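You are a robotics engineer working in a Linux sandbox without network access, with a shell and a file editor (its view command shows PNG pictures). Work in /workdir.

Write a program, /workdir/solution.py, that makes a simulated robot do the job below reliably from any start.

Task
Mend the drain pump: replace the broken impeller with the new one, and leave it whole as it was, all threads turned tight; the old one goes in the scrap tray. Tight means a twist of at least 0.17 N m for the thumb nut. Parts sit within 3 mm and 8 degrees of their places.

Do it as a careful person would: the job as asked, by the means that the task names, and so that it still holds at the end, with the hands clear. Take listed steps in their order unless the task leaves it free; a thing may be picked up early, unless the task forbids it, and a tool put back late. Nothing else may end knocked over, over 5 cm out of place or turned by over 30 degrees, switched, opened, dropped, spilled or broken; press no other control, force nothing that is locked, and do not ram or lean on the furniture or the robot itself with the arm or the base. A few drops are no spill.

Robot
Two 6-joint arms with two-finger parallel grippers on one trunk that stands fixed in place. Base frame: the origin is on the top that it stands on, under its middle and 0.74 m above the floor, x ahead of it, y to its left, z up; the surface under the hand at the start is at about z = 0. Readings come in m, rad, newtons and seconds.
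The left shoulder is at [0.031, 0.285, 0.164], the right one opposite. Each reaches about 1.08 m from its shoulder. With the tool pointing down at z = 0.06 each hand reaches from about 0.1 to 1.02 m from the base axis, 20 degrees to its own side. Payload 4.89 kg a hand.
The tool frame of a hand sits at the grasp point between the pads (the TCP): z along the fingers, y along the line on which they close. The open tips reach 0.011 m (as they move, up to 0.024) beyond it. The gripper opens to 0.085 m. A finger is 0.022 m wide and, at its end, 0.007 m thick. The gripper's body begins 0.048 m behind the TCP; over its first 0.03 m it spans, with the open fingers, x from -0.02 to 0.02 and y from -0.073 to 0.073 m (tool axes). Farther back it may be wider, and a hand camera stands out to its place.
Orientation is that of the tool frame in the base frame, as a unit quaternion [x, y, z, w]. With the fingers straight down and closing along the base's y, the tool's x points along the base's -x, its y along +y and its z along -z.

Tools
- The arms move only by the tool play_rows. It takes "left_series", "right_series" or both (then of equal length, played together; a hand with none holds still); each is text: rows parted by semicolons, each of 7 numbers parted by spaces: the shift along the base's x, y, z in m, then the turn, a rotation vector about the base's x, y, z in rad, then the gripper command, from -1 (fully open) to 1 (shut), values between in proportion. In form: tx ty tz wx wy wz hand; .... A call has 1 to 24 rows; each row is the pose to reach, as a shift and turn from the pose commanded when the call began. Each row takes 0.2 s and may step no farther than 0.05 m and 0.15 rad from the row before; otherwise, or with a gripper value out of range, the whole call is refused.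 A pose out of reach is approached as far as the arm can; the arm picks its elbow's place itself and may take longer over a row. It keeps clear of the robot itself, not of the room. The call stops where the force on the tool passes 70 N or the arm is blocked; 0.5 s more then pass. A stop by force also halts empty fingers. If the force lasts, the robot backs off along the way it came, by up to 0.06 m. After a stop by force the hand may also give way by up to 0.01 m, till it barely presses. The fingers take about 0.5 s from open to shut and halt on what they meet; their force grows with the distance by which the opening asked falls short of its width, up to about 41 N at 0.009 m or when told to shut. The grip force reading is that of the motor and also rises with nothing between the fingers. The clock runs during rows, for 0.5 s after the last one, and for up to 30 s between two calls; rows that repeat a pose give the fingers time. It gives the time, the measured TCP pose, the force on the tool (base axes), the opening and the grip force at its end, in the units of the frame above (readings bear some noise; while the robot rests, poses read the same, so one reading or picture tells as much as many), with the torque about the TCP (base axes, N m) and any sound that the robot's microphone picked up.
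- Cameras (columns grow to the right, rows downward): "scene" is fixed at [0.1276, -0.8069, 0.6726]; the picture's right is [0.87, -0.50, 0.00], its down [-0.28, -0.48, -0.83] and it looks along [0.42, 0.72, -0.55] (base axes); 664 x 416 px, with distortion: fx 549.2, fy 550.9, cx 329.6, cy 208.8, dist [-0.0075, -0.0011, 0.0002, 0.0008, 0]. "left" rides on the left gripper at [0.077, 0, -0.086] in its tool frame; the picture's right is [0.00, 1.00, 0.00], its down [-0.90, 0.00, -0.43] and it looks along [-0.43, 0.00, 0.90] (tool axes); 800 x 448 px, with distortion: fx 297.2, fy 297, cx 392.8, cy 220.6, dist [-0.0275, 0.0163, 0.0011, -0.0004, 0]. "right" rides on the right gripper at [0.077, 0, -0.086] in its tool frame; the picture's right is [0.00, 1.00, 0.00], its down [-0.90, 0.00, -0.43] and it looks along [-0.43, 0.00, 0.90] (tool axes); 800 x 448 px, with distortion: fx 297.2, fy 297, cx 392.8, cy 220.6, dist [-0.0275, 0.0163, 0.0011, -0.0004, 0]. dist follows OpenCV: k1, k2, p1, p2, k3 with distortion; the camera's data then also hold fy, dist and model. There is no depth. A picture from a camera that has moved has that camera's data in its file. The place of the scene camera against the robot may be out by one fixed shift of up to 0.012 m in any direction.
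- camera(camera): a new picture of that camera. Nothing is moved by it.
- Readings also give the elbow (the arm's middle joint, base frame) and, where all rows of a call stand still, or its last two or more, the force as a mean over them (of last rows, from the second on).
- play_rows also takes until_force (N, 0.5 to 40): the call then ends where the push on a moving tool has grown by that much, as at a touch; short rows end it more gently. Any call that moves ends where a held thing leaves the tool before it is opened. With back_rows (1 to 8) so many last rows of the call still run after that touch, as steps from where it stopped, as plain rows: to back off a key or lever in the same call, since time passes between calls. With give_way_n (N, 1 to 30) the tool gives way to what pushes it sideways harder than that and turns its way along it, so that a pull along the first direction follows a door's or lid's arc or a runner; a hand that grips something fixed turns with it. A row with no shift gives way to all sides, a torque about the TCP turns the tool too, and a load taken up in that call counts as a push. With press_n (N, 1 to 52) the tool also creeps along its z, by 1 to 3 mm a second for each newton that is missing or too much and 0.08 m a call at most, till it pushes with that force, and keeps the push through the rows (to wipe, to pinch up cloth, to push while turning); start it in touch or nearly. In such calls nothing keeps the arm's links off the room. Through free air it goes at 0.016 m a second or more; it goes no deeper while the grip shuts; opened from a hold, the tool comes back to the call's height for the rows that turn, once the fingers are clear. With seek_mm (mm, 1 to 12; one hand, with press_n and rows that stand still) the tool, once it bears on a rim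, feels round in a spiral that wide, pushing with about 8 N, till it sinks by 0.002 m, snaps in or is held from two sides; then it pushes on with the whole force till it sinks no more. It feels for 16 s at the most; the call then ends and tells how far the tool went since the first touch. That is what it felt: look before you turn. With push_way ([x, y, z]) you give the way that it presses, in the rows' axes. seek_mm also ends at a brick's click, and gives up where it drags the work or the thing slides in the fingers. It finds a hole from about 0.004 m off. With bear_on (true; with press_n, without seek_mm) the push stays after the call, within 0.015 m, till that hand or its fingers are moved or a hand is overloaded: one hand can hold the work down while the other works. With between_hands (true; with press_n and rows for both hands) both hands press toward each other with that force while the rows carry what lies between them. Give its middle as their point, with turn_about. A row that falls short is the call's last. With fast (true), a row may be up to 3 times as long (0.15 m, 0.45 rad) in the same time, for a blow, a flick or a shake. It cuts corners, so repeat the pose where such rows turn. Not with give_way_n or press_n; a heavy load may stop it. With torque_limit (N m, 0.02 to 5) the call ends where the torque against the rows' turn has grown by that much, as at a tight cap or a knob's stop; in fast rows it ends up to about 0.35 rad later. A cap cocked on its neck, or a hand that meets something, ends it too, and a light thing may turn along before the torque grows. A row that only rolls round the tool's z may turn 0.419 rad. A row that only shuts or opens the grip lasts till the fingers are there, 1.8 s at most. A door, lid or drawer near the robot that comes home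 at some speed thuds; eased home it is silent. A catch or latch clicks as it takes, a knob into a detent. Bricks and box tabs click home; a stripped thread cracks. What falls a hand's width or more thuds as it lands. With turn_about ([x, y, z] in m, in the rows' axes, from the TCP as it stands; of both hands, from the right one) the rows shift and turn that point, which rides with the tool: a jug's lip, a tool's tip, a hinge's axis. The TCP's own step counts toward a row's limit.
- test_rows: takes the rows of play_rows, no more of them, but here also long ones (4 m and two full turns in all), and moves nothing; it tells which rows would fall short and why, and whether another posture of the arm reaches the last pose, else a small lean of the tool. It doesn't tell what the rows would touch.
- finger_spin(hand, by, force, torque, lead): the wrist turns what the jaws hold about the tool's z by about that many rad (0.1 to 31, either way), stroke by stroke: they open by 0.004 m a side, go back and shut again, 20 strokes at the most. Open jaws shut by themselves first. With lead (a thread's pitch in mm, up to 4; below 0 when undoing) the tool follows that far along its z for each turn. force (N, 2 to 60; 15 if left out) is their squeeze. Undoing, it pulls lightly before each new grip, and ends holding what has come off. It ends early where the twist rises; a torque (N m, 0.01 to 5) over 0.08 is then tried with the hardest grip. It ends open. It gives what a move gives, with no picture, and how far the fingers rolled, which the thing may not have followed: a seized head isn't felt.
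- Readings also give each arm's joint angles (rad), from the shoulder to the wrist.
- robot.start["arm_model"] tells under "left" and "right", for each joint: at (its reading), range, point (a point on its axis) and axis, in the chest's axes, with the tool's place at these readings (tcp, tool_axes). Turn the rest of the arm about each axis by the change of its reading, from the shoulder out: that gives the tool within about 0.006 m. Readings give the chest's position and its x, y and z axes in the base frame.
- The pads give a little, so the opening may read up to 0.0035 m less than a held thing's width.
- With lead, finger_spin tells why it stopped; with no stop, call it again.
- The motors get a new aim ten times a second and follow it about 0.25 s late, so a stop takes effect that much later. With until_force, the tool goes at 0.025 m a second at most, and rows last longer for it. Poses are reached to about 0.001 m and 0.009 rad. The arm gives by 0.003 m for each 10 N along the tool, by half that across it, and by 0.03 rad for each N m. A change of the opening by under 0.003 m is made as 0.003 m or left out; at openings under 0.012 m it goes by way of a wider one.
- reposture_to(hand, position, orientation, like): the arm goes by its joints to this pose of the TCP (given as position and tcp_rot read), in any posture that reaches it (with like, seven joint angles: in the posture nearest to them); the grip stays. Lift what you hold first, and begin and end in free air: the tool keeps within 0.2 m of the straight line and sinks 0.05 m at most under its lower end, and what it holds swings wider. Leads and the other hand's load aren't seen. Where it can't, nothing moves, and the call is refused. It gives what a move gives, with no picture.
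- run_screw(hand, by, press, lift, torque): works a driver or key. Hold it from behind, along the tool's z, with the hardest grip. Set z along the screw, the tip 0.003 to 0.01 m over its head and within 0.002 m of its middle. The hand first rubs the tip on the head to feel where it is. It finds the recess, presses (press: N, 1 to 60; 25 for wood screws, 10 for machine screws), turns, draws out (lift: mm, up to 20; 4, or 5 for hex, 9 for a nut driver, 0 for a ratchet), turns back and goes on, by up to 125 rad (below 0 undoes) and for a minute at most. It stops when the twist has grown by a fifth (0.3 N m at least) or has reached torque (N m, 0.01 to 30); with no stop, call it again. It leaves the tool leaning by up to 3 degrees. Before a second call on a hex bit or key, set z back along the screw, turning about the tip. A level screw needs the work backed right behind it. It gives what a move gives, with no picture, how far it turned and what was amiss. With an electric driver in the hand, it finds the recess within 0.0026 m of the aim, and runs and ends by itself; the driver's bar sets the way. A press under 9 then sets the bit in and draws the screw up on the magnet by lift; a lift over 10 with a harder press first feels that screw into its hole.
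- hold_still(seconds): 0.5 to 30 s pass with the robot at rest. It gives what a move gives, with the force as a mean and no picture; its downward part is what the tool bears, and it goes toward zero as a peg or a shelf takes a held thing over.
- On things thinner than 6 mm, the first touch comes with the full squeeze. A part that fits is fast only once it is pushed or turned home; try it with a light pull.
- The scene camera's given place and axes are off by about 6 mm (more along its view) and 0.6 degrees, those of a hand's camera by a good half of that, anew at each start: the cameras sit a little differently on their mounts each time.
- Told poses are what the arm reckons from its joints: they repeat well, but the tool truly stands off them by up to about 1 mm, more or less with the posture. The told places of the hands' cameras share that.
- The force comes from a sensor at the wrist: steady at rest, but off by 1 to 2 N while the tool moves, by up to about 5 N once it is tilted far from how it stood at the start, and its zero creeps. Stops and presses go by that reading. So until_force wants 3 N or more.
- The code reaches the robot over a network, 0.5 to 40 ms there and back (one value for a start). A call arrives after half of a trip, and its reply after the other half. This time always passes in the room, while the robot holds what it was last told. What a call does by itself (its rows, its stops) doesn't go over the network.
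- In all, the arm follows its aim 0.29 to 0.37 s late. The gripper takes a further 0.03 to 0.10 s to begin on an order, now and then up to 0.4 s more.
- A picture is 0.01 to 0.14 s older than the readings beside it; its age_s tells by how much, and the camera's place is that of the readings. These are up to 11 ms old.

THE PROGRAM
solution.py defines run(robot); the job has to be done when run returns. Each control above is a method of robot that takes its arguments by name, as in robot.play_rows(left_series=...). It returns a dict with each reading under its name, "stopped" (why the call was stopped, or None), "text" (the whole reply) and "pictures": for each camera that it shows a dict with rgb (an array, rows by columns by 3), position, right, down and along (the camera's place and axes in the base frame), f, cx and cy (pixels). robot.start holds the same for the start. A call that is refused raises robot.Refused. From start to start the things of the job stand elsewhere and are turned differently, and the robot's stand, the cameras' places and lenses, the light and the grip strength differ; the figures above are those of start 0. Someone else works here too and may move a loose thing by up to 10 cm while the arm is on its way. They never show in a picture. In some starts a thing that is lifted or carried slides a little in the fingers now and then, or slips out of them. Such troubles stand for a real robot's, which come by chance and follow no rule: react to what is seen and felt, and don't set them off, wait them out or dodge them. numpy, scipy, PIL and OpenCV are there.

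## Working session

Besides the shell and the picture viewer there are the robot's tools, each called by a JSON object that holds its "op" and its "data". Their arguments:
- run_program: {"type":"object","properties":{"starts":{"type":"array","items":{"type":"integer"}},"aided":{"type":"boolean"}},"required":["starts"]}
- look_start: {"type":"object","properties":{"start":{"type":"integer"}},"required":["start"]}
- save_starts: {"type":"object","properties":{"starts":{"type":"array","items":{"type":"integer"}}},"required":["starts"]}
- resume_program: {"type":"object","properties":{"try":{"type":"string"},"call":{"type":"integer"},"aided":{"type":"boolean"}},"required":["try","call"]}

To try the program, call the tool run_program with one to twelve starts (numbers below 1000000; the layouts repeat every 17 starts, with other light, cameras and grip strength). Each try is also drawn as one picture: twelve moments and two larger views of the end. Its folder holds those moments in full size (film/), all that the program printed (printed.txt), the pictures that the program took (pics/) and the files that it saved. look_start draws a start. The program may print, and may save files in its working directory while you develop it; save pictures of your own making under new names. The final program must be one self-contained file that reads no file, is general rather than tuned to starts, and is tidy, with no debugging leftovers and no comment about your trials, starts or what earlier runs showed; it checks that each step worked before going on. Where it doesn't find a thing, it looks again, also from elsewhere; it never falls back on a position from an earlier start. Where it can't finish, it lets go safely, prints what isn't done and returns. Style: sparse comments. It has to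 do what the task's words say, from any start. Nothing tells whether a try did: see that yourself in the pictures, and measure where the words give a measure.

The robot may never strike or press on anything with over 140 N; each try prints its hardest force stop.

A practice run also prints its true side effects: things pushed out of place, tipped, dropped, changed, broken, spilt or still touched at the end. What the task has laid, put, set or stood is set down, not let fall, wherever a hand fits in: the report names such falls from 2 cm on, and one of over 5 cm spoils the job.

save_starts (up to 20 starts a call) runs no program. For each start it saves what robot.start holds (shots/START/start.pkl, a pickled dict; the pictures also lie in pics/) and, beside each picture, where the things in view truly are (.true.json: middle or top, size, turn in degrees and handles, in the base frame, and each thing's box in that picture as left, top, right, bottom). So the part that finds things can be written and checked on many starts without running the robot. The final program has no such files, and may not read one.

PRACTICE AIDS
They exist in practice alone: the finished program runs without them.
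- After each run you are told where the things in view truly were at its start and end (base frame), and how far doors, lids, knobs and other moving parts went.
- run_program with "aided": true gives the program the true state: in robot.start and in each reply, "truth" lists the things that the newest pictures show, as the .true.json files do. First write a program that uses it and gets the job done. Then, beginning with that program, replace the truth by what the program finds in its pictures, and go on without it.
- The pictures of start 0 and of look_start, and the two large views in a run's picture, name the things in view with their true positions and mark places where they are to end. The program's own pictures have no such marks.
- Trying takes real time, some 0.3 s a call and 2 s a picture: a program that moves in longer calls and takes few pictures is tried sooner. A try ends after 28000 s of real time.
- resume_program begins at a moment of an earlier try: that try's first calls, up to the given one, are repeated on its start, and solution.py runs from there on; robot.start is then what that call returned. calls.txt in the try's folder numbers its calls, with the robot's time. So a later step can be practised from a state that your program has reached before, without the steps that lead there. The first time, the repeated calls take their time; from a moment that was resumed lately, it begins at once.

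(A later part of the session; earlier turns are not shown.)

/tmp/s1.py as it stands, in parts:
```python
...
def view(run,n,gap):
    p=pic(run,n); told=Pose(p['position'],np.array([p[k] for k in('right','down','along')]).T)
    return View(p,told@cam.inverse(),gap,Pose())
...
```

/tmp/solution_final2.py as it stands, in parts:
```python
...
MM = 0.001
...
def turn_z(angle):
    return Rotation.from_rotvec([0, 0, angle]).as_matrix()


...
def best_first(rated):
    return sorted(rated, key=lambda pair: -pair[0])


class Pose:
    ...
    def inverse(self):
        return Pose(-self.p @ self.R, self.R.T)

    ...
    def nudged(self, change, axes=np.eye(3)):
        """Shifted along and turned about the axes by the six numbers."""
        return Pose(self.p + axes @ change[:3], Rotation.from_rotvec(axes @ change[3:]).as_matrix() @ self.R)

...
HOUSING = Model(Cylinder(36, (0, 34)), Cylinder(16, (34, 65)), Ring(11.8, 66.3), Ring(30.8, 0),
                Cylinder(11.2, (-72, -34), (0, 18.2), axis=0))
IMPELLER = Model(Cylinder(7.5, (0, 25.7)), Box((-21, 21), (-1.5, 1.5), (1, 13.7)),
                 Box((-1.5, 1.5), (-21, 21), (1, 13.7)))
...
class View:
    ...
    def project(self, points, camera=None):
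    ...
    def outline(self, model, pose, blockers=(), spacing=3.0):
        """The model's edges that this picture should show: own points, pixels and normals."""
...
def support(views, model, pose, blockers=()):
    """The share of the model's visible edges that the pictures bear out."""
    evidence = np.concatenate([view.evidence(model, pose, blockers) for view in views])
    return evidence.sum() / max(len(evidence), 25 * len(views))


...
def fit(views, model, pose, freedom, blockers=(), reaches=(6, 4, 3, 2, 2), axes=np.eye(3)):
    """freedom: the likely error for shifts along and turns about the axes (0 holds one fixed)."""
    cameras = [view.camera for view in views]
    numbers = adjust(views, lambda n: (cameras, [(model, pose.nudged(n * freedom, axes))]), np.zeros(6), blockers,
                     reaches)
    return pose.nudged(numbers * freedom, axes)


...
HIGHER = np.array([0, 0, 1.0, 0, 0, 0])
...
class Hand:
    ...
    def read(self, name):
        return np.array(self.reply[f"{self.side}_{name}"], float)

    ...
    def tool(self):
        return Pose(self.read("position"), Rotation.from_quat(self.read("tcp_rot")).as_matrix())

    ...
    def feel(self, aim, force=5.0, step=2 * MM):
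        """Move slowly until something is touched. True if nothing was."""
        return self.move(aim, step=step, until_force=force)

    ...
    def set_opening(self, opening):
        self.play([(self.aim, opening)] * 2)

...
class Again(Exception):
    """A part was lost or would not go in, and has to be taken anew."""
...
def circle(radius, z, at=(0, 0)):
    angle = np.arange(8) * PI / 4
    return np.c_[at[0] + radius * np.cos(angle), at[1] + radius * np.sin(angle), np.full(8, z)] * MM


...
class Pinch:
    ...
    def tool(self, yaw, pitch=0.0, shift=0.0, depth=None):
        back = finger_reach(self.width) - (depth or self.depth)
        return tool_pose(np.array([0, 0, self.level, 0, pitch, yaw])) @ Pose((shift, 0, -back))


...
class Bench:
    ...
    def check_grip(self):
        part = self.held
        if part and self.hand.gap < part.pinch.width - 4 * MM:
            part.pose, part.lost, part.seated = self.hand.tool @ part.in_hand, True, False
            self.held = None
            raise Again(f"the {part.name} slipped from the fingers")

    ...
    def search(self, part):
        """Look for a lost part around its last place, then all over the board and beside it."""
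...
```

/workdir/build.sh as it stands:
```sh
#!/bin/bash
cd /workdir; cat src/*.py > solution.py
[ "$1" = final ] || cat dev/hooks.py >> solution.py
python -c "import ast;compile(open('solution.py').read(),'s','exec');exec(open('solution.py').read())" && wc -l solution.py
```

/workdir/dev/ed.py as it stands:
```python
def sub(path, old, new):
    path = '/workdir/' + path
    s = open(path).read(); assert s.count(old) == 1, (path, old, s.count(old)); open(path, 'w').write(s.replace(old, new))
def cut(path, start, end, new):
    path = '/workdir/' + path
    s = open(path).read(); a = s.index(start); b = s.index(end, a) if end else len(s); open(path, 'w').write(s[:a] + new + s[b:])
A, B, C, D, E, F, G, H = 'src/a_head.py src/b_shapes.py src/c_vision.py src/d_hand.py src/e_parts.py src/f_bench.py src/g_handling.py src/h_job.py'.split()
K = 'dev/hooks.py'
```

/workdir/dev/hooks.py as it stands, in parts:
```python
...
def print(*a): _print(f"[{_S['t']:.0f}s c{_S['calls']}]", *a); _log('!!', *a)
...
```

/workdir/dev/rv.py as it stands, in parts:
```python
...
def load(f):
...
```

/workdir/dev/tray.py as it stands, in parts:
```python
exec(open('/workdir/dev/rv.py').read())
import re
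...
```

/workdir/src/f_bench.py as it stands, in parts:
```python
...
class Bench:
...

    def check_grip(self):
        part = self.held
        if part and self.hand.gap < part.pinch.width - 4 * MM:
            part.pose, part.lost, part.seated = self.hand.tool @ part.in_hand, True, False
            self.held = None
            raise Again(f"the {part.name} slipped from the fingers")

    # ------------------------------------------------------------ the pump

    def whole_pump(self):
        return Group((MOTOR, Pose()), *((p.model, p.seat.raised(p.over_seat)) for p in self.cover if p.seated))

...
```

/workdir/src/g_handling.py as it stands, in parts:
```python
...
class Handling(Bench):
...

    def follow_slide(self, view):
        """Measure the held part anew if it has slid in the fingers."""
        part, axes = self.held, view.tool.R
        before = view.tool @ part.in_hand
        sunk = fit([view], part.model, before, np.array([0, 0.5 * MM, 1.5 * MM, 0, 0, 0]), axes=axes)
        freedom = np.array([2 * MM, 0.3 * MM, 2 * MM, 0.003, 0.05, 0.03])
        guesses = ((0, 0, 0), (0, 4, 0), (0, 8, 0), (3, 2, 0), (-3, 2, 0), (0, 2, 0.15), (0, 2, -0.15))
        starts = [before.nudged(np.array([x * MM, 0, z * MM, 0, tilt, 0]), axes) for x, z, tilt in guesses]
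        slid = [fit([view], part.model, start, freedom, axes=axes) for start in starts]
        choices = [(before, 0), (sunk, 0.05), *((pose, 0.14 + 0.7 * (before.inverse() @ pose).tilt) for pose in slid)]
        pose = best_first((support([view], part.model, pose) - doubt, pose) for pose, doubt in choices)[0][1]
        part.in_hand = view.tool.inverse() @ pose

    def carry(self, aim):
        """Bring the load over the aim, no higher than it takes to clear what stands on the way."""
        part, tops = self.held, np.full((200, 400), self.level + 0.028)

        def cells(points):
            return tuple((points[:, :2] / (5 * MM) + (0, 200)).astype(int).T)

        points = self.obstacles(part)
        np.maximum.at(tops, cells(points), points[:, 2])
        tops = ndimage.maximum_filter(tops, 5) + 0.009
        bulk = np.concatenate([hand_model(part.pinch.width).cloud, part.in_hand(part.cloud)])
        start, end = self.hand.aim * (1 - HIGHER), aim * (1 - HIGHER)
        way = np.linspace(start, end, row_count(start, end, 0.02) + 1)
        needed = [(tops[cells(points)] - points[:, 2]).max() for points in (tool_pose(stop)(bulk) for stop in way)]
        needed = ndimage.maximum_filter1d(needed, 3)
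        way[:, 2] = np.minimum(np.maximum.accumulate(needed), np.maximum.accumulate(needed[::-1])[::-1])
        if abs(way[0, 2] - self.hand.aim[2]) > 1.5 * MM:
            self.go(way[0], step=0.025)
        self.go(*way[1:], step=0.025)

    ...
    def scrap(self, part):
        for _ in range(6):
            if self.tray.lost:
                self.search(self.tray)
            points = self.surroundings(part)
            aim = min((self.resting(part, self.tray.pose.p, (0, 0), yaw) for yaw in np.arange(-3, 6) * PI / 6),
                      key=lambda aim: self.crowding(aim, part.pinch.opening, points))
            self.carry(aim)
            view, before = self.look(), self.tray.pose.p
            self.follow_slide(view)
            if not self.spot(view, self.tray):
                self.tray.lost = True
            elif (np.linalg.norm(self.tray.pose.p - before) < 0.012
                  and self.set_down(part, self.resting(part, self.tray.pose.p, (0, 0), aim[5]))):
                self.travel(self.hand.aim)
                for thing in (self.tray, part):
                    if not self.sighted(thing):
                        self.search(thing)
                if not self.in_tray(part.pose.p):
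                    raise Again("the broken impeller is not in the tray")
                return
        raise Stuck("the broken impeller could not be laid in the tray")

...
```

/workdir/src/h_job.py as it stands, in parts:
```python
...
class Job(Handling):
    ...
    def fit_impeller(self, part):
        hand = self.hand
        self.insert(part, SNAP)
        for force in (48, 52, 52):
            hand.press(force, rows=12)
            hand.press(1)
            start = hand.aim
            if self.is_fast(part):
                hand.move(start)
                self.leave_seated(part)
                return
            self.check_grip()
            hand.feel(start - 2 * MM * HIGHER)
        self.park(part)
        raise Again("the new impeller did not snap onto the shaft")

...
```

```bash
cd /workdir; cp -r src /tmp/src_final2; cat > /tmp/p1.py <<'E'
exec(open('/workdir/dev/ed.py').read())
cut(G,'    def follow_slide(self, view):','    def carry(self, aim):','''    def follow_slide(self, view):
        """Measure the held part anew if it has slid or turned in the fingers."""
        part, axes = self.held, view.tool.R
        before = view.tool @ part.in_hand

        def fitted(guess, freedom):
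            x, z, tilt, turn = guess
            start = before.nudged(np.array([x * MM, 0, z * MM, 0, tilt, 0]), axes) @ Pose(R=turn_z(turn))
            return fit([view], part.model, start, np.array(freedom) * np.repeat([MM, 1], 3), axes=axes)

        turns = np.arange(-4, 5) * 0.12 * (part.model in (IMPELLER, HOUSING))
        slides = ((0, 0, 0), (0, 4, 0), (0, 8, 0), (3, 2, 0), (-3, 2, 0), (0, 2, 0.15), (0, 2, -0.15))
        choices = [(before, 0), (fitted((0, 0, 0, 0), (0, 0.5, 1.5, 0, 0, 0)), 0.05)]
        for turn in set(turns):
            choices.append((fitted((0, 0, 0, turn), (0.3, 0.3, 1.5, 0, 0, 0.05)), 0.09))
            for slide in slides:
                pose = fitted((*slide, turn), (2, 0.3, 2, 0.003, 0.05, 0.03))
                choices.append((pose, 0.14 + 0.7 * (before.inverse() @ pose).tilt + 0.1 * abs(turn)))
        pose = best_first((support([view], part.model, pose) - doubt, pose) for pose, doubt in choices)[0][1]
        part.in_hand = view.tool.inverse() @ pose

''')
E
python /tmp/p1.py; cat > dev/slides.py <<'E'
exec(open('/workdir/dev/rv.py').read())
import re,time,textwrap
from multiprocessing import Pool
s=open('/tmp/src_final2/g_handling.py').read(); a=s.index('    def follow_slide'); b=s.index('    def carry')
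ns=dict(globals()); exec(textwrap.dedent(s[a:b]),ns); old=ns['follow_slide']
files=[]
for lg in sorted(glob.glob('/workdir/runs/0[23]*/log.txt')):
    if not re.search('/0(27|28|30)_',lg): continue
    last=None
    for l in open(lg):
        m=re.search(r'LOOK (v\d+)',l)
        if m: last=m.group(1)
        if '= follow_slide' in l: files.append(lg[:-7]+last+'.pkl')
def diff(a,b):
    d=a.inverse()@b; return np.linalg.norm(d.p)*1000, np.degrees(d.tilt), np.degrees(d.yaw)
def one(f):
    job,v=load(f); p=job.held; ih=p.in_hand
    old(job,v); o=p.in_hand; p.in_hand=ih; t=time.time(); job.follow_slide(v); t=time.time()-t; n=p.in_hand
    out=[f[14:],p.name,diff(o,n),t,[]]
    if p.model in (IMPELLER,HOUSING):
        r=np.random.default_rng(len(f)+int(f[-7:-4]))
        for k in range(3):
            turn=r.uniform(0.05,0.5)*r.choice([-1,1]); sh=np.array([r.uniform(-2,2),0,r.uniform(-4,0)])*MM*(k==2)
            p.in_hand=Pose(n.p+sh,n.R@turn_z(turn)); job.follow_slide(v); out[4].append((round(turn,2),k==2,*np.round(diff(n,p.in_hand),1)))
    return out
if __name__=='__main__':
    R=Pool(8).map(one,files); print(len(R),'max t',max(r[3] for r in R))
    for r in R:
        if r[2][0]>0.5 or r[2][1]>1 or abs(r[2][2])>1.5: print('CHANGED',r[0],r[1],np.round(r[2],1))
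    for nm in ('new impeller','broken impeller','housing'):
        T=[(r[0],)+t for r in R if r[1]==nm for t in r[4]]
        bad=[t for t in T if t[3]>1.5 or t[4]>2.5 or abs(t[5])>4]
        print(nm,len(T),'bad',len(bad)); [print('  ',*t) for t in bad[:14]]
E
nproc; OMP_NUM_THREADS=1 OPENBLAS_NUM_THREADS=1 python dev/slides.py
```

```text
2
318 max t 7.604394435882568
CHANGED 027_start11/v038.pkl clamp plate [ 0.6  0.1 -0.1]
CHANGED 027_start11/v047.pkl broken impeller [  0.2   0.  -16.9]
CHANGED 027_start11/v052.pkl new impeller [0.3 0.  8.6]
CHANGED 027_start11/v053.pkl new impeller [0.5 1.4 2.1]
CHANGED 027_start4/v019.pkl clamp plate [ 0.3  1.  -0.1]
CHANGED 027_start4/v103.pkl clamp plate [ 0.9  0.  -0.3]
CHANGED 028_start103/v034.pkl new impeller [0.4 0.  3.5]
CHANGED 028_start103/v035.pkl new impeller [1.  0.1 2. ]
CHANGED 028_start104/v043.pkl clamp plate [ 0.8  0.  -0.1]
CHANGED 028_start106/v019.pkl clamp plate [0.7 0.  0.3]
CHANGED 028_start109/v043.pkl clamp plate [ 0.6  0.  -0.2]
CHANGED 030_start114/v044.pkl clamp plate [0.9 0.  0.1]
CHANGED 030_start116/v019.pkl clamp plate [0.5 0.  0.3]
CHANGED 030_start117/v019.pkl clamp plate [ 0.6  0.  -0.3]
CHANGED 030_start117/v023.pkl housing [0.6 0.9 0. ]
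CHANGED 030_start123/v041.pkl housing [0.5 0.  0. ]
new impeller 126 bad 6
   027_start11/v057.pkl -0.45 True 2.1 0.0 -0.0
   027_start7/v040.pkl 0.13 True 1.9 0.0 0.7
   028_start100/v039.pkl -0.39 True 1.6 0.0 -0.1
   028_start102/v033.pkl 0.29 True 2.4 0.0 8.5
   028_start103/v035.pkl -0.05 True 2.6 0.3 -0.5
   028_start108/v036.pkl -0.14 True 2.5 0.0 1.0
broken impeller 87 bad 11
   027_start4/v080.pkl -0.13 True 1.6 0.0 -0.2
   028_start102/v028.pkl -0.18 True 2.5 0.7 0.3
   028_start105/v028.pkl -0.18 True 3.1 0.0 0.3
   028_start109/v028.pkl -0.18 True 2.8 0.0 -0.1
   028_start111/v028.pkl -0.18 True 2.9 0.0 -0.4
   030_start112/v028.pkl -0.18 True 2.8 0.0 -0.2
   030_start119/v028.pkl 0.3 False 3.4 0.5 0.6
   030_start119/v028.pkl 0.14 False 3.7 0.7 -0.1
   030_start119/v028.pkl -0.18 True 2.9 0.5 -0.7
   030_start122/v028.pkl 0.14 False 2.5 1.4 0.2
   030_start122/v028.pkl -0.18 True 1.6 2.1 0.5
housing 177 bad 18
   027_start11/v042.pkl 0.09 False 0.0 0.0 4.9
   027_start7/v030.pkl 0.3 False 0.0 0.0 17.3
   028_start106/v023.pkl 0.19 False 0.0 0.0 10.8
   028_start106/v039.pkl 0.3 False 0.0 0.0 17.4
   028_start108/v045.pkl -0.31 False 0.0 0.0 -18.0
   028_start109/v023.pkl 0.19 False 0.0 0.0 10.8
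   030_start112/v039.pkl 0.3 False 0.0 0.0 17.4
   030_start113/v046.pkl -0.25 False 0.5 0.0 -13.5
   030_start114/v039.pkl 0.3 False 0.0 0.0 17.4
   030_start117/v023.pkl 0.43 False 0.0 0.0 24.7
   030_start117/v039.pkl 0.3 False 0.0 0.0 17.4
   030_start119/v039.pkl 0.3 False 0.0 0.0 17.4
   030_start120/v039.pkl 0.3 False 0.0 0.0 17.4
   030_start121/v039.pkl 0.3 False 0.0 0.0 17.4
```

```bash
cd /workdir; cat > /tmp/s2.py <<'E'
exec(open('/workdir/dev/slides.py').read().split("def diff")[0])
def one(f):
    job,v=load(f); p=job.held
    if p.model not in (HOUSING,IMPELLER): return None
    old(job,v); b=v.tool@p.in_hand; ax=v.tool.R
    out=[]
    for t in (0,-0.36,-0.24,-0.12,0.12,0.24,0.36):
        q=fit([v],p.model,b@Pose(R=turn_z(t)),np.array([0.3*MM,0.3*MM,1.5*MM,0,0,0.05]),axes=ax)
        out.append((support([v],p.model,q),np.degrees((b.inverse()@q).yaw)))
    off=[support([v],p.model,b@Pose(R=turn_z(t))) for t in (-0.3,-0.1,0.1,0.3)]
    return f[14:],p.name,support([v],p.model,b),out,off
if __name__=='__main__':
    R=[r for r in Pool(2).map(one,files) if r]
    for nm in ('housing','new impeller','broken impeller'):
        Q=[r for r in R if r[1]==nm]
        gain=[max([s-r[2] for s,y in r[3] if abs(y)>3] or [-1]) for r in Q]
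        true=[r[3][0][0]-max(r[4]) for r in Q]
        print(nm,'false gain top',np.round(sorted(gain)[::-1][:8],3),'true gain low',np.round(sorted(true)[:10],3),'median',np.round(np.median(true),3))
E
OMP_NUM_THREADS=1 OPENBLAS_NUM_THREADS=1 python /tmp/s2.py
```

```text
housing false gain top [ 0.083  0.027 -0.01  -0.018 -0.021 -0.025 -0.028 -0.034] true gain low [0.075 0.084 0.084 0.086 0.086 0.088 0.088 0.092 0.093 0.1  ] median 0.122
new impeller false gain top [ 0.373  0.12  -0.03  -0.153 -0.165 -0.168 -0.17  -0.181] true gain low [-0.088  0.171  0.207  0.235  0.235  0.245  0.247  0.262  0.297  0.302] median 0.364
broken impeller false gain top [ 0.224 -0.098 -0.132 -0.137 -0.158 -0.169 -0.198 -0.202] true gain low [-0.179  0.165  0.19   0.22   0.224  0.237  0.272  0.274  0.281  0.287] median 0.31
```

```bash
cd /workdir; cat > /tmp/p2.py <<'E'
exec(open('/workdir/dev/ed.py').read())
cut(G,'        turns = np.arange(-4, 5) * 0.12','        pose = best_first((support([view], part.model, pose) - doubt','''        choices = [(before, 0)]
        for turn in np.arange(-4, 5) * 0.12 if part.model in (IMPELLER, HOUSING) else [0]:
            choices.append((fitted((0, 0, 0, turn), (0, 0.5, 1.5, 0, 0, 0.03)), 0.05))
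            for slide in ((0, 0, 0), (0, 4, 0), (0, 8, 0), (3, 2, 0), (-3, 2, 0), (0, 2, 0.15), (0, 2, -0.15)):
                pose = fitted((*slide, turn), (2, 0.3, 2, 0.003, 0.05, 0.03))
                choices.append((pose, 0.14 + 0.7 * (before.inverse() @ pose).tilt + 0.1 * abs(turn)))
''')
sub(F,'''    def check_grip(self):
        part = self.held
        if part and self.hand.gap < part.pinch.width - 4 * MM:
            part.pose, part.lost, part.seated = self.hand.tool @ part.in_hand, True, False
            self.held = None
            raise Again(f"the {part.name} slipped from the fingers")
''','''    def check_grip(self):
        part, hand = self.held, self.hand
        if part and hand.gap < part.pinch.width - 4 * MM:
            part.pose, part.lost, part.seated = hand.tool @ part.in_hand, True, False
            self.held = None
            hand.set_opening(0)
            if hand.gap > 2 * MM:  # the fingers have shut on something else, such as the spout or a stud
                hand.feel(hand.aim * (1 - HIGHER), step=3 * MM)
                hand.set_opening(part.pinch.opening)
            raise Again(f"the {part.name} slipped from the fingers")
''')
E
python /tmp/p2.py; OMP_NUM_THREADS=1 OPENBLAS_NUM_THREADS=1 python <(sed 's/Pool(8)/Pool(2)/' dev/slides.py) 2>&1 | head -50; grep -h -B3 -A2 "slipped from" runs/0{27,28,30}*/log.txt | grep -E "~r|!!" | sed 's/ err \[[^]]*\] \[[^]]*\]//' | cut -c1-200 | head -60
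```

```text
318 max t 1.62101149559021
CHANGED 027_start11/v032.pkl clamp plate [ 2.3  0.3 -0.8]
CHANGED 027_start11/v047.pkl broken impeller [  0.1   0.  -16.5]
CHANGED 027_start11/v052.pkl new impeller [0.4 0.  8.9]
CHANGED 027_start11/v053.pkl new impeller [3.8 0.6 3.6]
CHANGED 027_start11/v088.pkl clamp plate [ 0.9  0.4 -0.1]
CHANGED 027_start16/v035.pkl broken impeller [0.7 0.  0. ]
CHANGED 027_start16/v066.pkl housing [0.6 0.  0. ]
CHANGED 027_start4/v103.pkl clamp plate [ 0.7  0.  -0.4]
CHANGED 028_start102/v033.pkl new impeller [1.5 0.  4.4]
CHANGED 028_start103/v033.pkl new impeller [ 0.8  0.  -1.9]
CHANGED 028_start103/v034.pkl new impeller [0.9 0.  5.7]
CHANGED 028_start103/v035.pkl new impeller [1.5 0.1 3.2]
CHANGED 028_start106/v034.pkl new impeller [ 0.8  0.  -0. ]
CHANGED 028_start106/v044.pkl clamp plate [ 0.6  0.  -0.2]
CHANGED 028_start108/v019.pkl clamp plate [0.6 0.  0.2]
CHANGED 030_start112/v034.pkl new impeller [0.5 0.  1.6]
CHANGED 030_start115/v044.pkl clamp plate [0.8 0.  0.2]
CHANGED 030_start116/v029.pkl broken impeller [ 4.1  0.3 -0.7]
new impeller 126 bad 5
   027_start11/v057.pkl -0.45 True 1.7 0.0 0.3
   027_start4/v085.pkl -0.47 True 3.3 0.0 -0.0
   027_start7/v040.pkl 0.13 True 1.9 0.0 0.2
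   028_start100/v039.pkl -0.39 True 1.8 0.0 0.1
   028_start108/v036.pkl -0.14 True 2.9 0.0 -0.2
broken impeller 87 bad 13
   027_start16/v035.pkl 0.25 True 1.7 0.0 0.9
   028_start102/v028.pkl -0.18 True 2.2 0.2 -1.2
   028_start104/v028.pkl -0.18 True 3.6 0.0 1.9
   028_start105/v028.pkl -0.18 True 3.3 0.0 0.1
   028_start107/v028.pkl -0.18 True 3.1 0.0 -1.2
   028_start109/v028.pkl -0.18 True 3.1 0.0 -1.1
   028_start111/v028.pkl -0.18 True 3.2 0.0 -0.8
   030_start112/v028.pkl -0.18 True 3.2 0.0 -0.7
   030_start113/v035.pkl -0.05 True 2.6 0.5 -0.4
   030_start116/v029.pkl 0.33 True 3.9 0.2 -0.3
   030_start119/v028.pkl -0.18 True 2.9 0.4 -0.6
   030_start121/v028.pkl -0.18 True 3.2 0.0 -0.9
   030_start122/v028.pkl -0.18 True 1.6 2.1 1.0
housing 177 bad 18
   027_start16/v066.pkl -0.43 False 0.0 0.0 -24.4
   027_start4/v023.pkl -0.29 False 0.0 0.0 -16.9
   028_start102/v023.pkl 0.43 False 0.4 0.0 4.8
   028_start106/v023.pkl 0.19 False 0.0 0.0 10.8
   028_start106/v039.pkl 0.3 False 0.3 0.0 -4.2
   028_start108/v045.pkl -0.31 False 0.0 0.0 -18.0
   028_start109/v023.pkl 0.19 False 0.0 0.0 10.8
   030_start113/v046.pkl -0.25 False 0.0 0.0 -14.1
   030_start113/v046.pkl -0.25 False 0.0 0.0 -14.3
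   030_start114/v039.pkl 0.3 False 0.3 0.0 -9.9
[231s c103]   !! INJECT drop clamp plate [-23.7 29.1 137.7]
[233s c104]   ~r n=5  to [371.2 -139.3 169.8] [-0.0 0.0 89.5] F[0.2 0.0 -0.5] Mz -0.03 gap 60.4  
[235s c105]   ~r n=2  to [371.2 -139.3 169.8] [-0.0 0.0 89.5] F[0.3 0.0 0.0] Mz -0.03 gap 0.0  
[235s c105] !! Trying again: the clamp plate slipped from the fingers.
[555s c307]   !! INJECT drop clamp plate [-51.4 207.2 37.4]
[558s c308]   ~r n=7  to [342.4 38.5 69.9] [0.0 -0.1 90.2] F[-0.1 0.7 -0.4] Mz 0.01 gap 60.0  
[559s c309]   ~r n=2  to [342.4 38.5 69.9] [0.0 -0.1 90.2] F[0.2 0.9 -0.5] Mz 0.01 gap 0.0  
[559s c309] !! Trying again: the clamp plate slipped from the fingers.
[606s c331]   !! INJECT drop clamp plate [-40.0 161.3 79.8]
[609s c332]   ~r n=7  to [353.8 -7.0 112.0] [0.0 0.0 90.1] F[-0.6 1.4 -0.8] Mz 0.0 gap 60.0  
[610s c333]   ~r n=2  to [353.8 -7.0 112.0] [0.0 0.0 90.1] F[-0.8 0.7 -0.6] Mz 0.01 gap 0.0  
[610s c333] !! Trying again: the clamp plate slipped from the fingers.
[670s c355]   !! INJECT drop clamp plate [-32.9 132.7 122.4]
[673s c356]   ~r n=10  to [360.6 -35.6 154.6] [-0.0 0.0 -60.1] F[-0.8 1.1 -0.2] Mz 0.0 gap 60.0  
[674s c357]   ~r n=2  to [360.6 -35.6 154.6] [-0.0 0.0 -60.1] F[-1.1 1.4 0.0] Mz 0.01 gap 0.0  
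[674s c357] !! Trying again: the clamp plate slipped from the fingers.
[234s c105]   !! INJECT drop clamp plate [-80.6 117.1 82.5]
[237s c106]   ~r n=12  to [314.0 46.2 117.3] [-0.1 0.1 89.7] F[0.0 -0.8 1.4] Mz -0.01 gap 60.1  {'heard': 'thud'}
[239s c107]   ~r n=2  to [314.0 46.2 117.3] [-0.1 0.1 89.7] F[0.1 -0.4 1.2] Mz -0.01 gap 0.0  
[239s c107] !! Trying again: the clamp plate slipped from the fingers.
[375s c188]   !! INJECT drop broken impeller [32.2 -102.6 86.2]
[378s c189]   ~r n=11  to [426.6 -174.0 137.1] [0.0 0.0 90.1] F[-0.3 0.4 0.5] Mz 0.02 gap 26.4  
[380s c190]   ~r n=2  to [426.6 -174.0 137.1] [0.0 0.0 90.1] F[-0.2 0.6 0.7] Mz 0.01 gap 0.0  
[380s c190] !! Trying again: the broken impeller slipped from the fingers.
[460s c232]    !! INJECT drop new impeller [11.9 137.4 37.0]
[463s c233]    ~r n=13  to [405.5 66.1 87.8] [0.0 0.1 91.5] F[0.3 0.5 0.9] Mz 0.01 gap 26.4  
[464s c234]    ~r n=2  to [405.5 66.1 87.8] [0.0 0.1 91.5] F[0.3 0.2 0.8] Mz 0.01 gap 0.0  
[464s c234] !! Trying again: the new impeller slipped from the fingers.
[334s c170]   !! INJECT drop broken impeller [17.2 -100.8 106.9]
[337s c171]   ~r n=9  to [412.0 -171.2 156.1] [0.0 0.0 48.9] F[1.7 0.7 0.1] Mz 0.01 gap 26.5  {'heard': 'thud'}
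[338s c172]   ~r n=2  to [412.0 -171.2 156.1] [0.0 0.0 48.9] F[1.7 0.6 0.0] Mz 0.02 gap 0.0  
[338s c172] !! Trying again: the broken impeller slipped from the fingers.
[418s c213]    !! INJECT drop new impeller [-13.5 147.7 37.0]
[420s c214]    ~r n=8  to [382.8 77.5 86.2] [-0.0 -0.1 71.9] F[1.4 1.2 -0.5] Mz 0.01 gap 26.5  
[421s c215]    ~r n=2  to [382.8 77.5 86.2] [-0.0 -0.1 71.9] F[1.2 1.2 -0.9] Mz 0.01 gap 0.0  
[421s c215] !! Trying again: the new impeller slipped from the fingers.
[479s c238]    !! INJECT drop new impeller [-9.3 107.8 91.2]
[482s c239]    ~r n=9  to [386.7 37.6 140.3] [-0.0 0.1 -30.9] F[1.4 0.5 -0.9] Mz -0.01 gap 26.5  
[483s c240]    ~r n=2  to [386.7 37.6 140.3] [-0.0 0.1 -30.9] F[1.2 0.8 -1.0] Mz -0.01 gap 0.0  
[483s c240] !! Trying again: the new impeller slipped from the fingers.
[540s c261]    !! INJECT drop new impeller [-9.3 109.2 46.7]
[542s c262]    ~r n=5  to [386.4 37.7 96.3] [0.0 0.0 -75.7] F[0.9 0.5 -0.6] Mz -0.02 gap 26.5  
[543s c263]    ~r n=2  to [386.4 37.7 96.3] [0.0 0.0 -75.7] F[1.0 0.6 -0.6] Mz -0.02 gap 0.0  
[543s c263] !! Trying again: the new impeller slipped from the fingers.
[238s c103]   !! INJECT drop clamp plate [-77.1 112.2 105.0]
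[242s c104]   ~r n=11  to [316.7 43.0 138.4] [0.0 -0.1 90.1] F[0.0 -0.3 0.7] Mz 0.01 gap 60.1  {'heard': 'thud'}
[243s c105]   ~r n=2  to [316.7 43.0 138.4] [0.0 -0.1 90.1] F[-0.1 -0.4 0.3] Mz 0.01 gap 0.0  
[243s c105] !! Trying again: the clamp plate slipped from the fingers.
[294s c127]   !! INJECT drop clamp plate [-92.1 133.2 39.5]
[296s c128]   ~r n=5  to [302.3 65.4 72.4] [-0.0 1.4 90.1] F[0.3 -0.6 0.4] Mz 0.0 gap 60.1  
[297s c129]   ~r n=2  to [302.3 65.4 72.4] [-0.0 1.4 90.1] F[0.4 -0.4 0.6] Mz -0.01 gap 0.0  
[297s c129] !! Trying again: the clamp plate slipped from the fingers.
[432s c209]   !! INJECT drop broken impeller [-1.9 -119.1 79.3]
[435s c210]   ~r n=12  to [392.7 -187.0 128.6] [0.0 0.0 90.3] F[0.0 0.3 0.7] Mz 0.0 gap 26.5  
[437s c211]   ~r n=2  to [392.7 -187.0 128.6] [0.0 0.0 90.3] F[0.1 -0.1 0.4] Mz 0.0 gap 0.0  
[437s c211] !! Trying again: the broken impeller slipped from the fingers.
[328s c163]   !! INJECT drop broken impeller [5.3 -103.6 103.9]
[330s c164]   ~r n=9  to [400.3 -174.3 153.3] [0.0 0.0 89.9] F[-1.0 -0.2 -0.3] Mz 0.02 gap 26.4  
[332s c165]   ~r n=2  to [400.3 -174.3 153.3] [0.0 0.0 89.9] F[-1.1 0.0 -0.4] Mz 0.02 gap 0.0  
[332s c165] !! Trying again: the broken impeller slipped from the fingers.
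```

```bash
cd /workdir; sed -n '/def draw/,/def six/p' dev/vt.py | head -20; cat > /tmp/s3.py <<'E'
exec(open('/workdir/dev/slides.py').read().split("def diff")[0])
cases=['027_start11/v032','027_start11/v053','028_start102/v033','028_start103/v034','030_start116/v029']
tiles=[]
for c in cases:
    job,v=load(f'/workdir/runs/{c}.pkl'); p=job.held; ih=p.in_hand
    old(job,v); o=p.in_hand; p.in_hand=ih; job.follow_slide(v); n=p.in_hand
    col=[]
    for q in (o,n):
        _,px,_=v.outline(p.model,v.tool@q,(),1.5)
        c0=v.project((v.tool@o)(p.middle)[None])[0].astype(int); h=50 if p.model is IMPELLER else 150
        c0=np.clip(c0,h,[800-h,448-h])
        im=cv2.resize(v.raw[c0[1]-h:c0[1]+h,c0[0]-h:c0[0]+h],(320,320),interpolation=cv2.INTER_CUBIC); im=np.clip(im*1.4,0,255).astype(np.uint8)
        for x in (px-c0+h+0.5)*160/h: cv2.circle(im,tuple(int(a) for a in x),1,(0,255,0),-1)
        col.append(im)
    print(c,'prior',F(ih.p),'old',F(o.p),round(support([v],p.model,v.tool@o),2),'new',F(n.p),round(support([v],p.model,v.tool@n),2))
    tiles.append(np.vstack(col))
cv2.imwrite('/tmp/s3.png',np.hstack(tiles)[...,::-1])
E
python /tmp/s3.py
```

```text
def draw(v, items, sc=5, box=None, pad=14, blockers=()):
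    allp = []
    for m, p in items:
        others = [(a, b) for a, b in items if a is not m or b is not p] + list(blockers)
        allp.append(v.outline(m, p, others, spacing=2.5)[1])
    P = np.concatenate(allp)
    if box is None: box = (*np.maximum(P.min(0) - pad, 0).astype(int), *np.minimum(P.max(0) + pad, v.raw.shape[1::-1]).astype(int))
    l, t, r, b = box
    im = cv2.resize(v.raw[t:b, l:r], None, fx=sc, fy=sc, interpolation=cv2.INTER_CUBIC)
    im = (255 * (im / 255.) ** 0.7).astype(np.uint8)
    for q in P: cv2.circle(im, tuple(np.round((q - [l, t] + 0.5) * sc - 0.5).astype(int)), 1, (0, 255, 0), -1)
    return im
def sheet(ims, out, width=1600):
    rows, cur, w = [], [], 0
    for i in ims:
        if w + i.shape[1] > width and cur: rows.append(cur); cur, w = [], 0
        cur.append(i); w += i.shape[1]
    rows.append(cur)
    W = max(sum(i.shape[1] for i in r) for r in rows)
    R = []
027_start11/v032 prior [-11.7 0.4 20.9] old [-11.7 0.4 20.9] 0.25 new [-11.7 0.1 18.7] 0.31
027_start11/v053 prior [0.6 -0.4 42.4] old [-1.9 -0.3 46.2] 0.57 new [0.6 0.5 43.5] 0.54
028_start102/v033 prior [-0.1 1.0 41.0] old [-0.1 1.9 40.3] 0.45 new [-0.1 0.5 40.8] 0.5
028_start103/v034 prior [-0.0 0.4 39.6] old [-0.0 0.4 39.6] 0.48 new [-0.0 1.2 39.1] 0.62
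030_start116/v029 prior [0.3 -0.3 40.7] old [-2.1 -0.6 43.0] 0.73 new [0.3 -0.8 39.7] 0.64
```

View /tmp/s3.png

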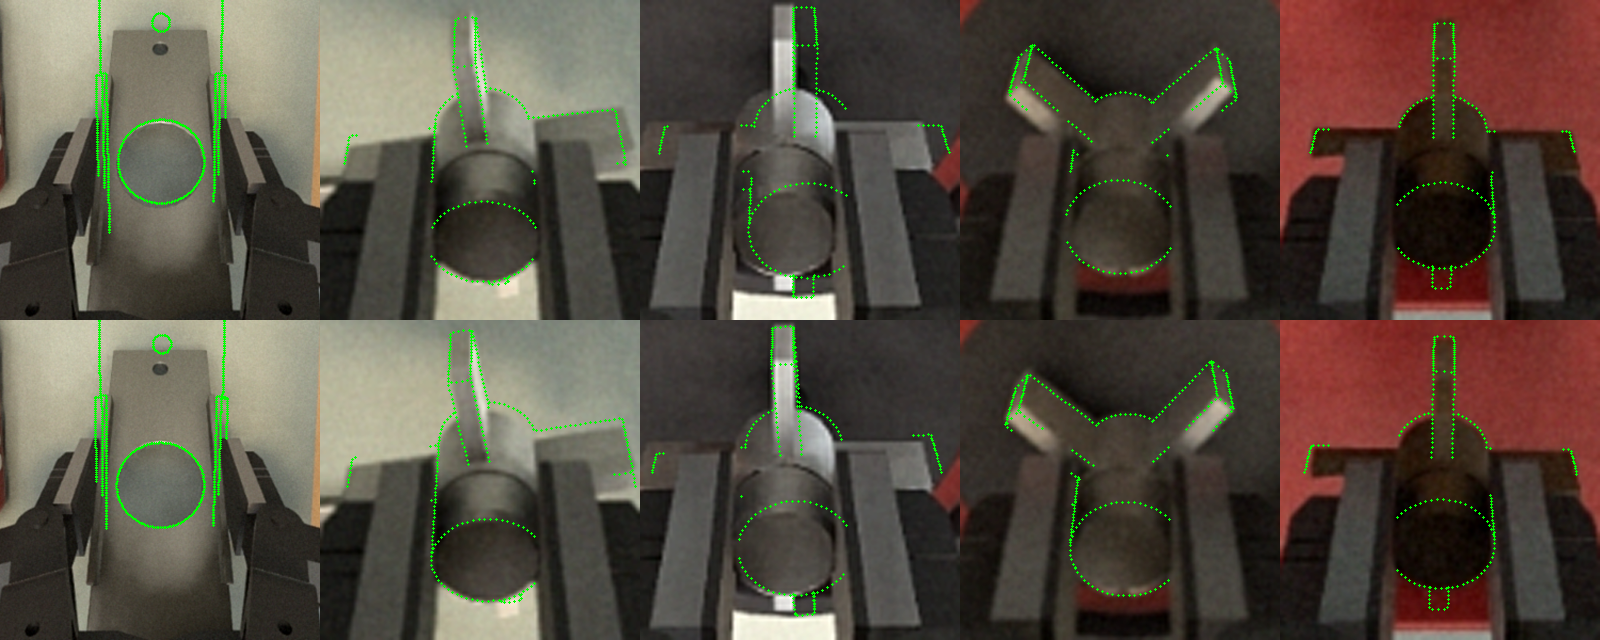

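```bash
cd /workdir; cat > /tmp/p3.py <<'E'
exec(open('/workdir/dev/ed.py').read())
cut(G,'        choices = [(before, 0)]\n','        pose = best_first((support([view], part.model, pose) - doubt','''        choices = [(before, 0), (fitted((0, 0, 0, 0), (0, 0.5, 1.5, 0, 0, 0)), 0.05)]
        for turn in np.arange(-4, 5) * 0.12 if part.model in (IMPELLER, HOUSING) else [0]:
            turned = fitted((0, 0, 0, turn), (0, 0.5, 1.5, 0, 0, 0.05))
            if abs((before.inverse() @ turned).yaw) > 0.05:
                choices.append((turned, 0.055))
            for slide in ((0, 0, 0), (0, 4, 0), (0, 8, 0), (3, 2, 0), (-3, 2, 0), (0, 2, 0.15), (0, 2, -0.15)):
                pose = fitted((*slide, turn), (2, 0.3, 2, 0.003, 0.05, 0.03))
                choices.append((pose, 0.14 + 0.7 * (before.inverse() @ pose).tilt + 0.1 * abs(turn)))
''')
E
python /tmp/p3.py; sed -i 's/Pool(8)/Pool(2)/' dev/slides.py; OMP_NUM_THREADS=1 OPENBLAS_NUM_THREADS=1 python dev/slides.py 2>&1 | grep -v True | head -50; grep -h -B2 "slipped from" runs/0{28,30}*/log.txt | grep -E "~r|!!" | sed 's/ err \[[^]]*\] \[[^]]*\]//' | cut -c1-260 | head -30
```

```text
318 max t 1.7648422718048096
CHANGED 027_start11/v047.pkl broken impeller [  0.1   0.  -16.7]
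CHANGED 027_start11/v052.pkl new impeller [0.4 0.  8.9]
CHANGED 027_start11/v053.pkl new impeller [3.7 0.7 2.8]
CHANGED 028_start102/v033.pkl new impeller [1.5 0.  4.3]
CHANGED 028_start103/v034.pkl new impeller [0.6 0.  4.1]
CHANGED 028_start103/v035.pkl new impeller [1.3 0.1 2.6]
new impeller 126 bad 8
   028_start102/v033.pkl 0.27 False 1.4 0.0 -4.1
   028_start102/v033.pkl 0.49 False 1.4 0.0 -4.1
broken impeller 87 bad 12
housing 177 bad 18
   027_start4/v023.pkl -0.29 False 0.0 0.0 -16.9
   028_start102/v023.pkl 0.43 False 0.4 0.0 4.9
   028_start106/v023.pkl 0.19 False 0.0 0.0 10.8
   028_start106/v039.pkl 0.3 False 0.3 0.0 -4.7
   028_start108/v045.pkl -0.31 False 0.0 0.0 -18.0
   028_start109/v023.pkl 0.19 False 0.0 0.0 10.8
   030_start113/v046.pkl -0.25 False 0.0 0.0 -14.1
   030_start113/v046.pkl -0.25 False 0.0 0.0 -14.3
   030_start114/v039.pkl 0.3 False 0.0 0.0 17.4
   030_start115/v039.pkl 0.3 False 0.0 0.0 17.4
   030_start119/v039.pkl 0.3 False 0.0 0.0 17.4
   030_start120/v039.pkl 0.3 False 0.0 0.0 17.4
   030_start121/v039.pkl 0.3 False 0.0 0.0 17.4
[276s c121]   ~r n=3  to [392.5 -69.5 196.1] [0.0 0.0 0.0] F[0.2 -0.7 0.4] Mz 0.0 gap 0.0 NOT stopped in row 3 (right hand): the held thing left the tool; the commanded pose is now the measured one 
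[276s c121] !! Trying again: the housing slipped from the fingers.
[276s c123]   ~r n=3  to [394.5 -172.9 196.3] [0.0 0.0 0.0] F[-0.6 0.6 -1.2] Mz 0.01 gap 31.8  
[279s c124]   ~r n=12  to [324.5 -310.9 110.8] [-0.1 -0.1 1.5] F[0.1 0.8 -0.2] Mz 0.03 gap 0.0 NOT stopped in row 10 (right hand): the held thing left the tool; the commanded pose is now the measured one {'heard': 'thud'}
[279s c124] !! Trying again: the housing slipped from the fingers.
[224s c88]   ~r n=2  to [263.8 -31.7 76.4] [0.2 -0.2 10.0] F[-0.3 0.2 0.0] Mz -0.01 gap 24.1  
[226s c89]   ~r n=9 {'until_force': 5.0} to [263.8 -31.7 44.4] [0.2 -0.2 10.0] F[0.4 0.1 0.1] Mz 0.0 gap 0.0 NOT stopped in row 5 (right hand): the held thing left the tool; the commanded pose is now the measured one 
[226s c89] !! Trying again: the left thumb nut slipped from the fingers.
[310s c129]   ~r n=2  to [395.3 -71.8 170.5] [0.0 0.0 90.1] F[-0.2 -0.2 -0.4] Mz -0.01 gap 10.4 NOT stopped in row 2 (right hand): the held thing left the tool; the commanded pose is now the measured one 
[310s c129] !! Trying again: the clamp plate slipped from the fingers.
[630s c284]   ~r n=3  to [285.7 -226.4 111.1] [0.0 0.0 0.2] F[0.0 -0.1 -0.5] Mz 0.0 gap 31.9  
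[631s c285]   ~r n=14  to [395.0 -70.8 196.4] [-0.1 0.2 0.0] F[-0.1 0.1 -0.2] Mz 0.0 gap 0.0 NOT stopped in row 6 (right hand): the held thing left the tool; the commanded pose is now the measured one 
[631s c285] !! Trying again: the housing slipped from the fingers.
```

```bash
cd /workdir; sed -i 's/np.arange(-4, 5) \* 0.12 if/np.arange(-5, 6) * 0.08 if/' src/g_handling.py; OMP_NUM_THREADS=1 OPENBLAS_NUM_THREADS=1 python dev/slides.py 2>&1 | grep -v True | head -30; ./build.sh
```

```text
318 max t 1.502497911453247
CHANGED 027_start11/v047.pkl broken impeller [  0.1   0.  -16.7]
CHANGED 027_start11/v052.pkl new impeller [0.4 0.  9. ]
CHANGED 027_start11/v053.pkl new impeller [3.7 0.5 2.4]
CHANGED 028_start102/v033.pkl new impeller [1.5 0.  4.4]
CHANGED 028_start103/v034.pkl new impeller [0.5 0.  3.8]
CHANGED 028_start103/v035.pkl new impeller [1.4 0.  3.2]
CHANGED 030_start113/v046.pkl housing [ 0.7  0.4 -2.8]
CHANGED 030_start116/v029.pkl broken impeller [ 0.6  0.3 -0.8]
CHANGED 030_start117/v023.pkl housing [0.7 0.9 0.1]
new impeller 126 bad 10
   028_start102/v033.pkl 0.27 False 1.4 0.0 -4.3
   028_start102/v033.pkl 0.49 False 1.1 0.0 10.9
   028_start106/v033.pkl 0.49 False 0.2 0.0 7.5
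broken impeller 87 bad 12
housing 177 bad 23
   027_start12/v030.pkl 0.47 False 0.0 0.0 27.2
   027_start12/v059.pkl 0.49 False 0.0 0.0 28.3
   027_start16/v066.pkl 0.49 False 0.6 0.0 6.1
   028_start101/v030.pkl 0.47 False 0.0 0.0 27.1
   028_start103/v040.pkl -0.47 False 0.0 0.0 -26.9
   028_start106/v039.pkl -0.45 False 0.3 0.0 -8.3
   028_start110/v030.pkl 0.47 False 0.0 0.0 27.1
   030_start112/v039.pkl -0.45 False 0.0 0.0 -25.9
   030_start113/v030.pkl 0.47 False 0.4 0.0 4.7
   030_start115/v039.pkl -0.45 False 0.0 0.0 -25.9
1620 solution.py
```

{"op": "run_program", "data": {"starts": [143,141,138]}}

```text
start 143: the program ran to its end; ended at 788 s after 431 calls; force stops 0; side effects: none; picture: runs/036_start143/film.png
truly, at the start (base frame, m): pump housing middle [0.376, -0.07, 0.104], turned -90.0 degrees; clamp plate middle [0.394, -0.07, 0.111], turned -90.0 degrees; new impeller middle [0.375, 0.071, 0.022], turned -106.0 degrees; thumb nut middle [0.394, -0.014, 0.117], turned -90.0 degrees; thumb nut middle [0.394, -0.126, 0.117], turned -90.0 degrees; scrap tray top [0.434, -0.29, 0.013], turned -90.0 degrees; pump leaflet middle [0.634, -0.068, 0.133], turned -90.0 degrees; scrap tray middle [0.434, -0.29, 0.022], turned -90.0 degrees; pump motor middle [0.391, -0.07, 0.066], turned -90.0 degrees; pump board middle [0.364, -0.07, 0.009], turned -90.0 degrees
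truly, at the end (base frame, m): pump housing middle [0.377, -0.07, 0.104], turned -91.0 degrees; clamp plate middle [0.394, -0.07, 0.111], turned -90.0 degrees; new impeller middle [0.395, -0.069, 0.086], turned -1.0 degrees; thumb nut middle [0.395, -0.013, 0.117], turned 89.0 degrees; thumb nut middle [0.395, -0.125, 0.117], turned 83.0 degrees; broken impeller middle [0.432, -0.289, 0.026], turned -180.0 degrees; scrap tray top [0.434, -0.29, 0.013], turned -90.0 degrees; pump motor middle [0.392, -0.069, 0.066], turned -90.0 degrees; pump board middle [0.364, -0.07, 0.009], turned -90.0 degrees; pump leaflet middle [0.634, -0.068, 0.133], turned -90.0 degrees; scrap tray middle [0.434, -0.29, 0.022], turned -90.0 degrees
[786s c430] The pump is mended.

start 141: the program ran to its end; ended at 795 s after 439 calls; force stops 0; side effects: none; picture: runs/036_start141/film.png
truly, at the start (base frame, m): pump housing middle [0.376, -0.07, 0.104], turned -90.0 degrees; clamp plate middle [0.394, -0.07, 0.111], turned -90.0 degrees; new impeller middle [0.346, 0.043, 0.022], turned -144.0 degrees; thumb nut middle [0.394, -0.014, 0.117], turned -90.0 degrees; thumb nut middle [0.394, -0.126, 0.117], turned -90.0 degrees; scrap tray top [0.434, -0.29, 0.013], turned -90.0 degrees; pump leaflet middle [0.634, -0.084, 0.133], turned -90.0 degrees; pump motor middle [0.391, -0.07, 0.066], turned -90.0 degrees; pump board middle [0.364, -0.07, 0.009], turned -90.0 degrees; scrap tray middle [0.434, -0.29, 0.022], turned -90.0 degrees
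truly, at the end (base frame, m): pump housing middle [0.375, -0.067, 0.104], turned -90.0 degrees; clamp plate middle [0.393, -0.067, 0.111], turned -90.0 degrees; new impeller middle [0.393, -0.068, 0.086], turned -90.0 degrees; thumb nut middle [0.393, -0.012, 0.117], turned 87.0 degrees; thumb nut middle [0.393, -0.124, 0.117], turned 89.0 degrees; broken impeller middle [0.431, -0.288, 0.026], turned 180.0 degrees; scrap tray top [0.434, -0.289, 0.013], turned -90.0 degrees; pump motor middle [0.39, -0.068, 0.066], turned -90.0 degrees; pump board middle [0.364, -0.069, 0.009], turned -90.0 degrees; pump leaflet middle [0.634, -0.084, 0.133], turned -90.0 degrees; scrap tray middle [0.434, -0.289, 0.022], turned -90.0 degrees
[794s c438] The pump is mended.

start 138: the program ran to its end; ended at 916 s after 494 calls; force stops 0; side effects: none; picture: runs/036_start138/film.png
truly, at the start (base frame, m): pump housing middle [0.376, -0.07, 0.104], turned -90.0 degrees; clamp plate middle [0.394, -0.07, 0.111], turned -90.0 degrees; new impeller middle [0.407, 0.197, 0.022], turned 55.0 degrees; thumb nut middle [0.394, -0.014, 0.117], turned -90.0 degrees; thumb nut middle [0.394, -0.126, 0.117], turned -90.0 degrees; scrap tray top [0.396, -0.216, 0.013], turned 173.0 degrees; pump leaflet middle [0.632, -0.101, 0.133], turned -89.0 degrees; pump motor middle [0.391, -0.07, 0.066], turned -90.0 degrees; scrap tray middle [0.396, -0.216, 0.022], turned 173.0 degrees; pump board middle [0.364, -0.07, 0.009], turned -90.0 degrees
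truly, at the end (base frame, m): pump housing middle [0.376, -0.069, 0.104], turned -90.0 degrees; clamp plate middle [0.393, -0.07, 0.111], turned -90.0 degrees; new impeller middle [0.394, -0.069, 0.086], turned -90.0 degrees; thumb nut middle [0.395, -0.013, 0.117], turned 60.0 degrees; thumb nut middle [0.394, -0.125, 0.117], turned 95.0 degrees; broken impeller middle [0.396, -0.218, 0.026], turned -99.0 degrees; scrap tray top [0.396, -0.215, 0.013], turned 173.0 degrees; pump motor middle [0.391, -0.069, 0.066], turned -90.0 degrees; pump board middle [0.364, -0.069, 0.009], turned -90.0 degrees; pump leaflet middle [0.632, -0.101, 0.133], turned -89.0 degrees; scrap tray middle [0.396, -0.215, 0.022], turned 173.0 degrees
[276s c124] Trying again: the housing slipped from the fingers.
[914s c493] The pump is mended.
```

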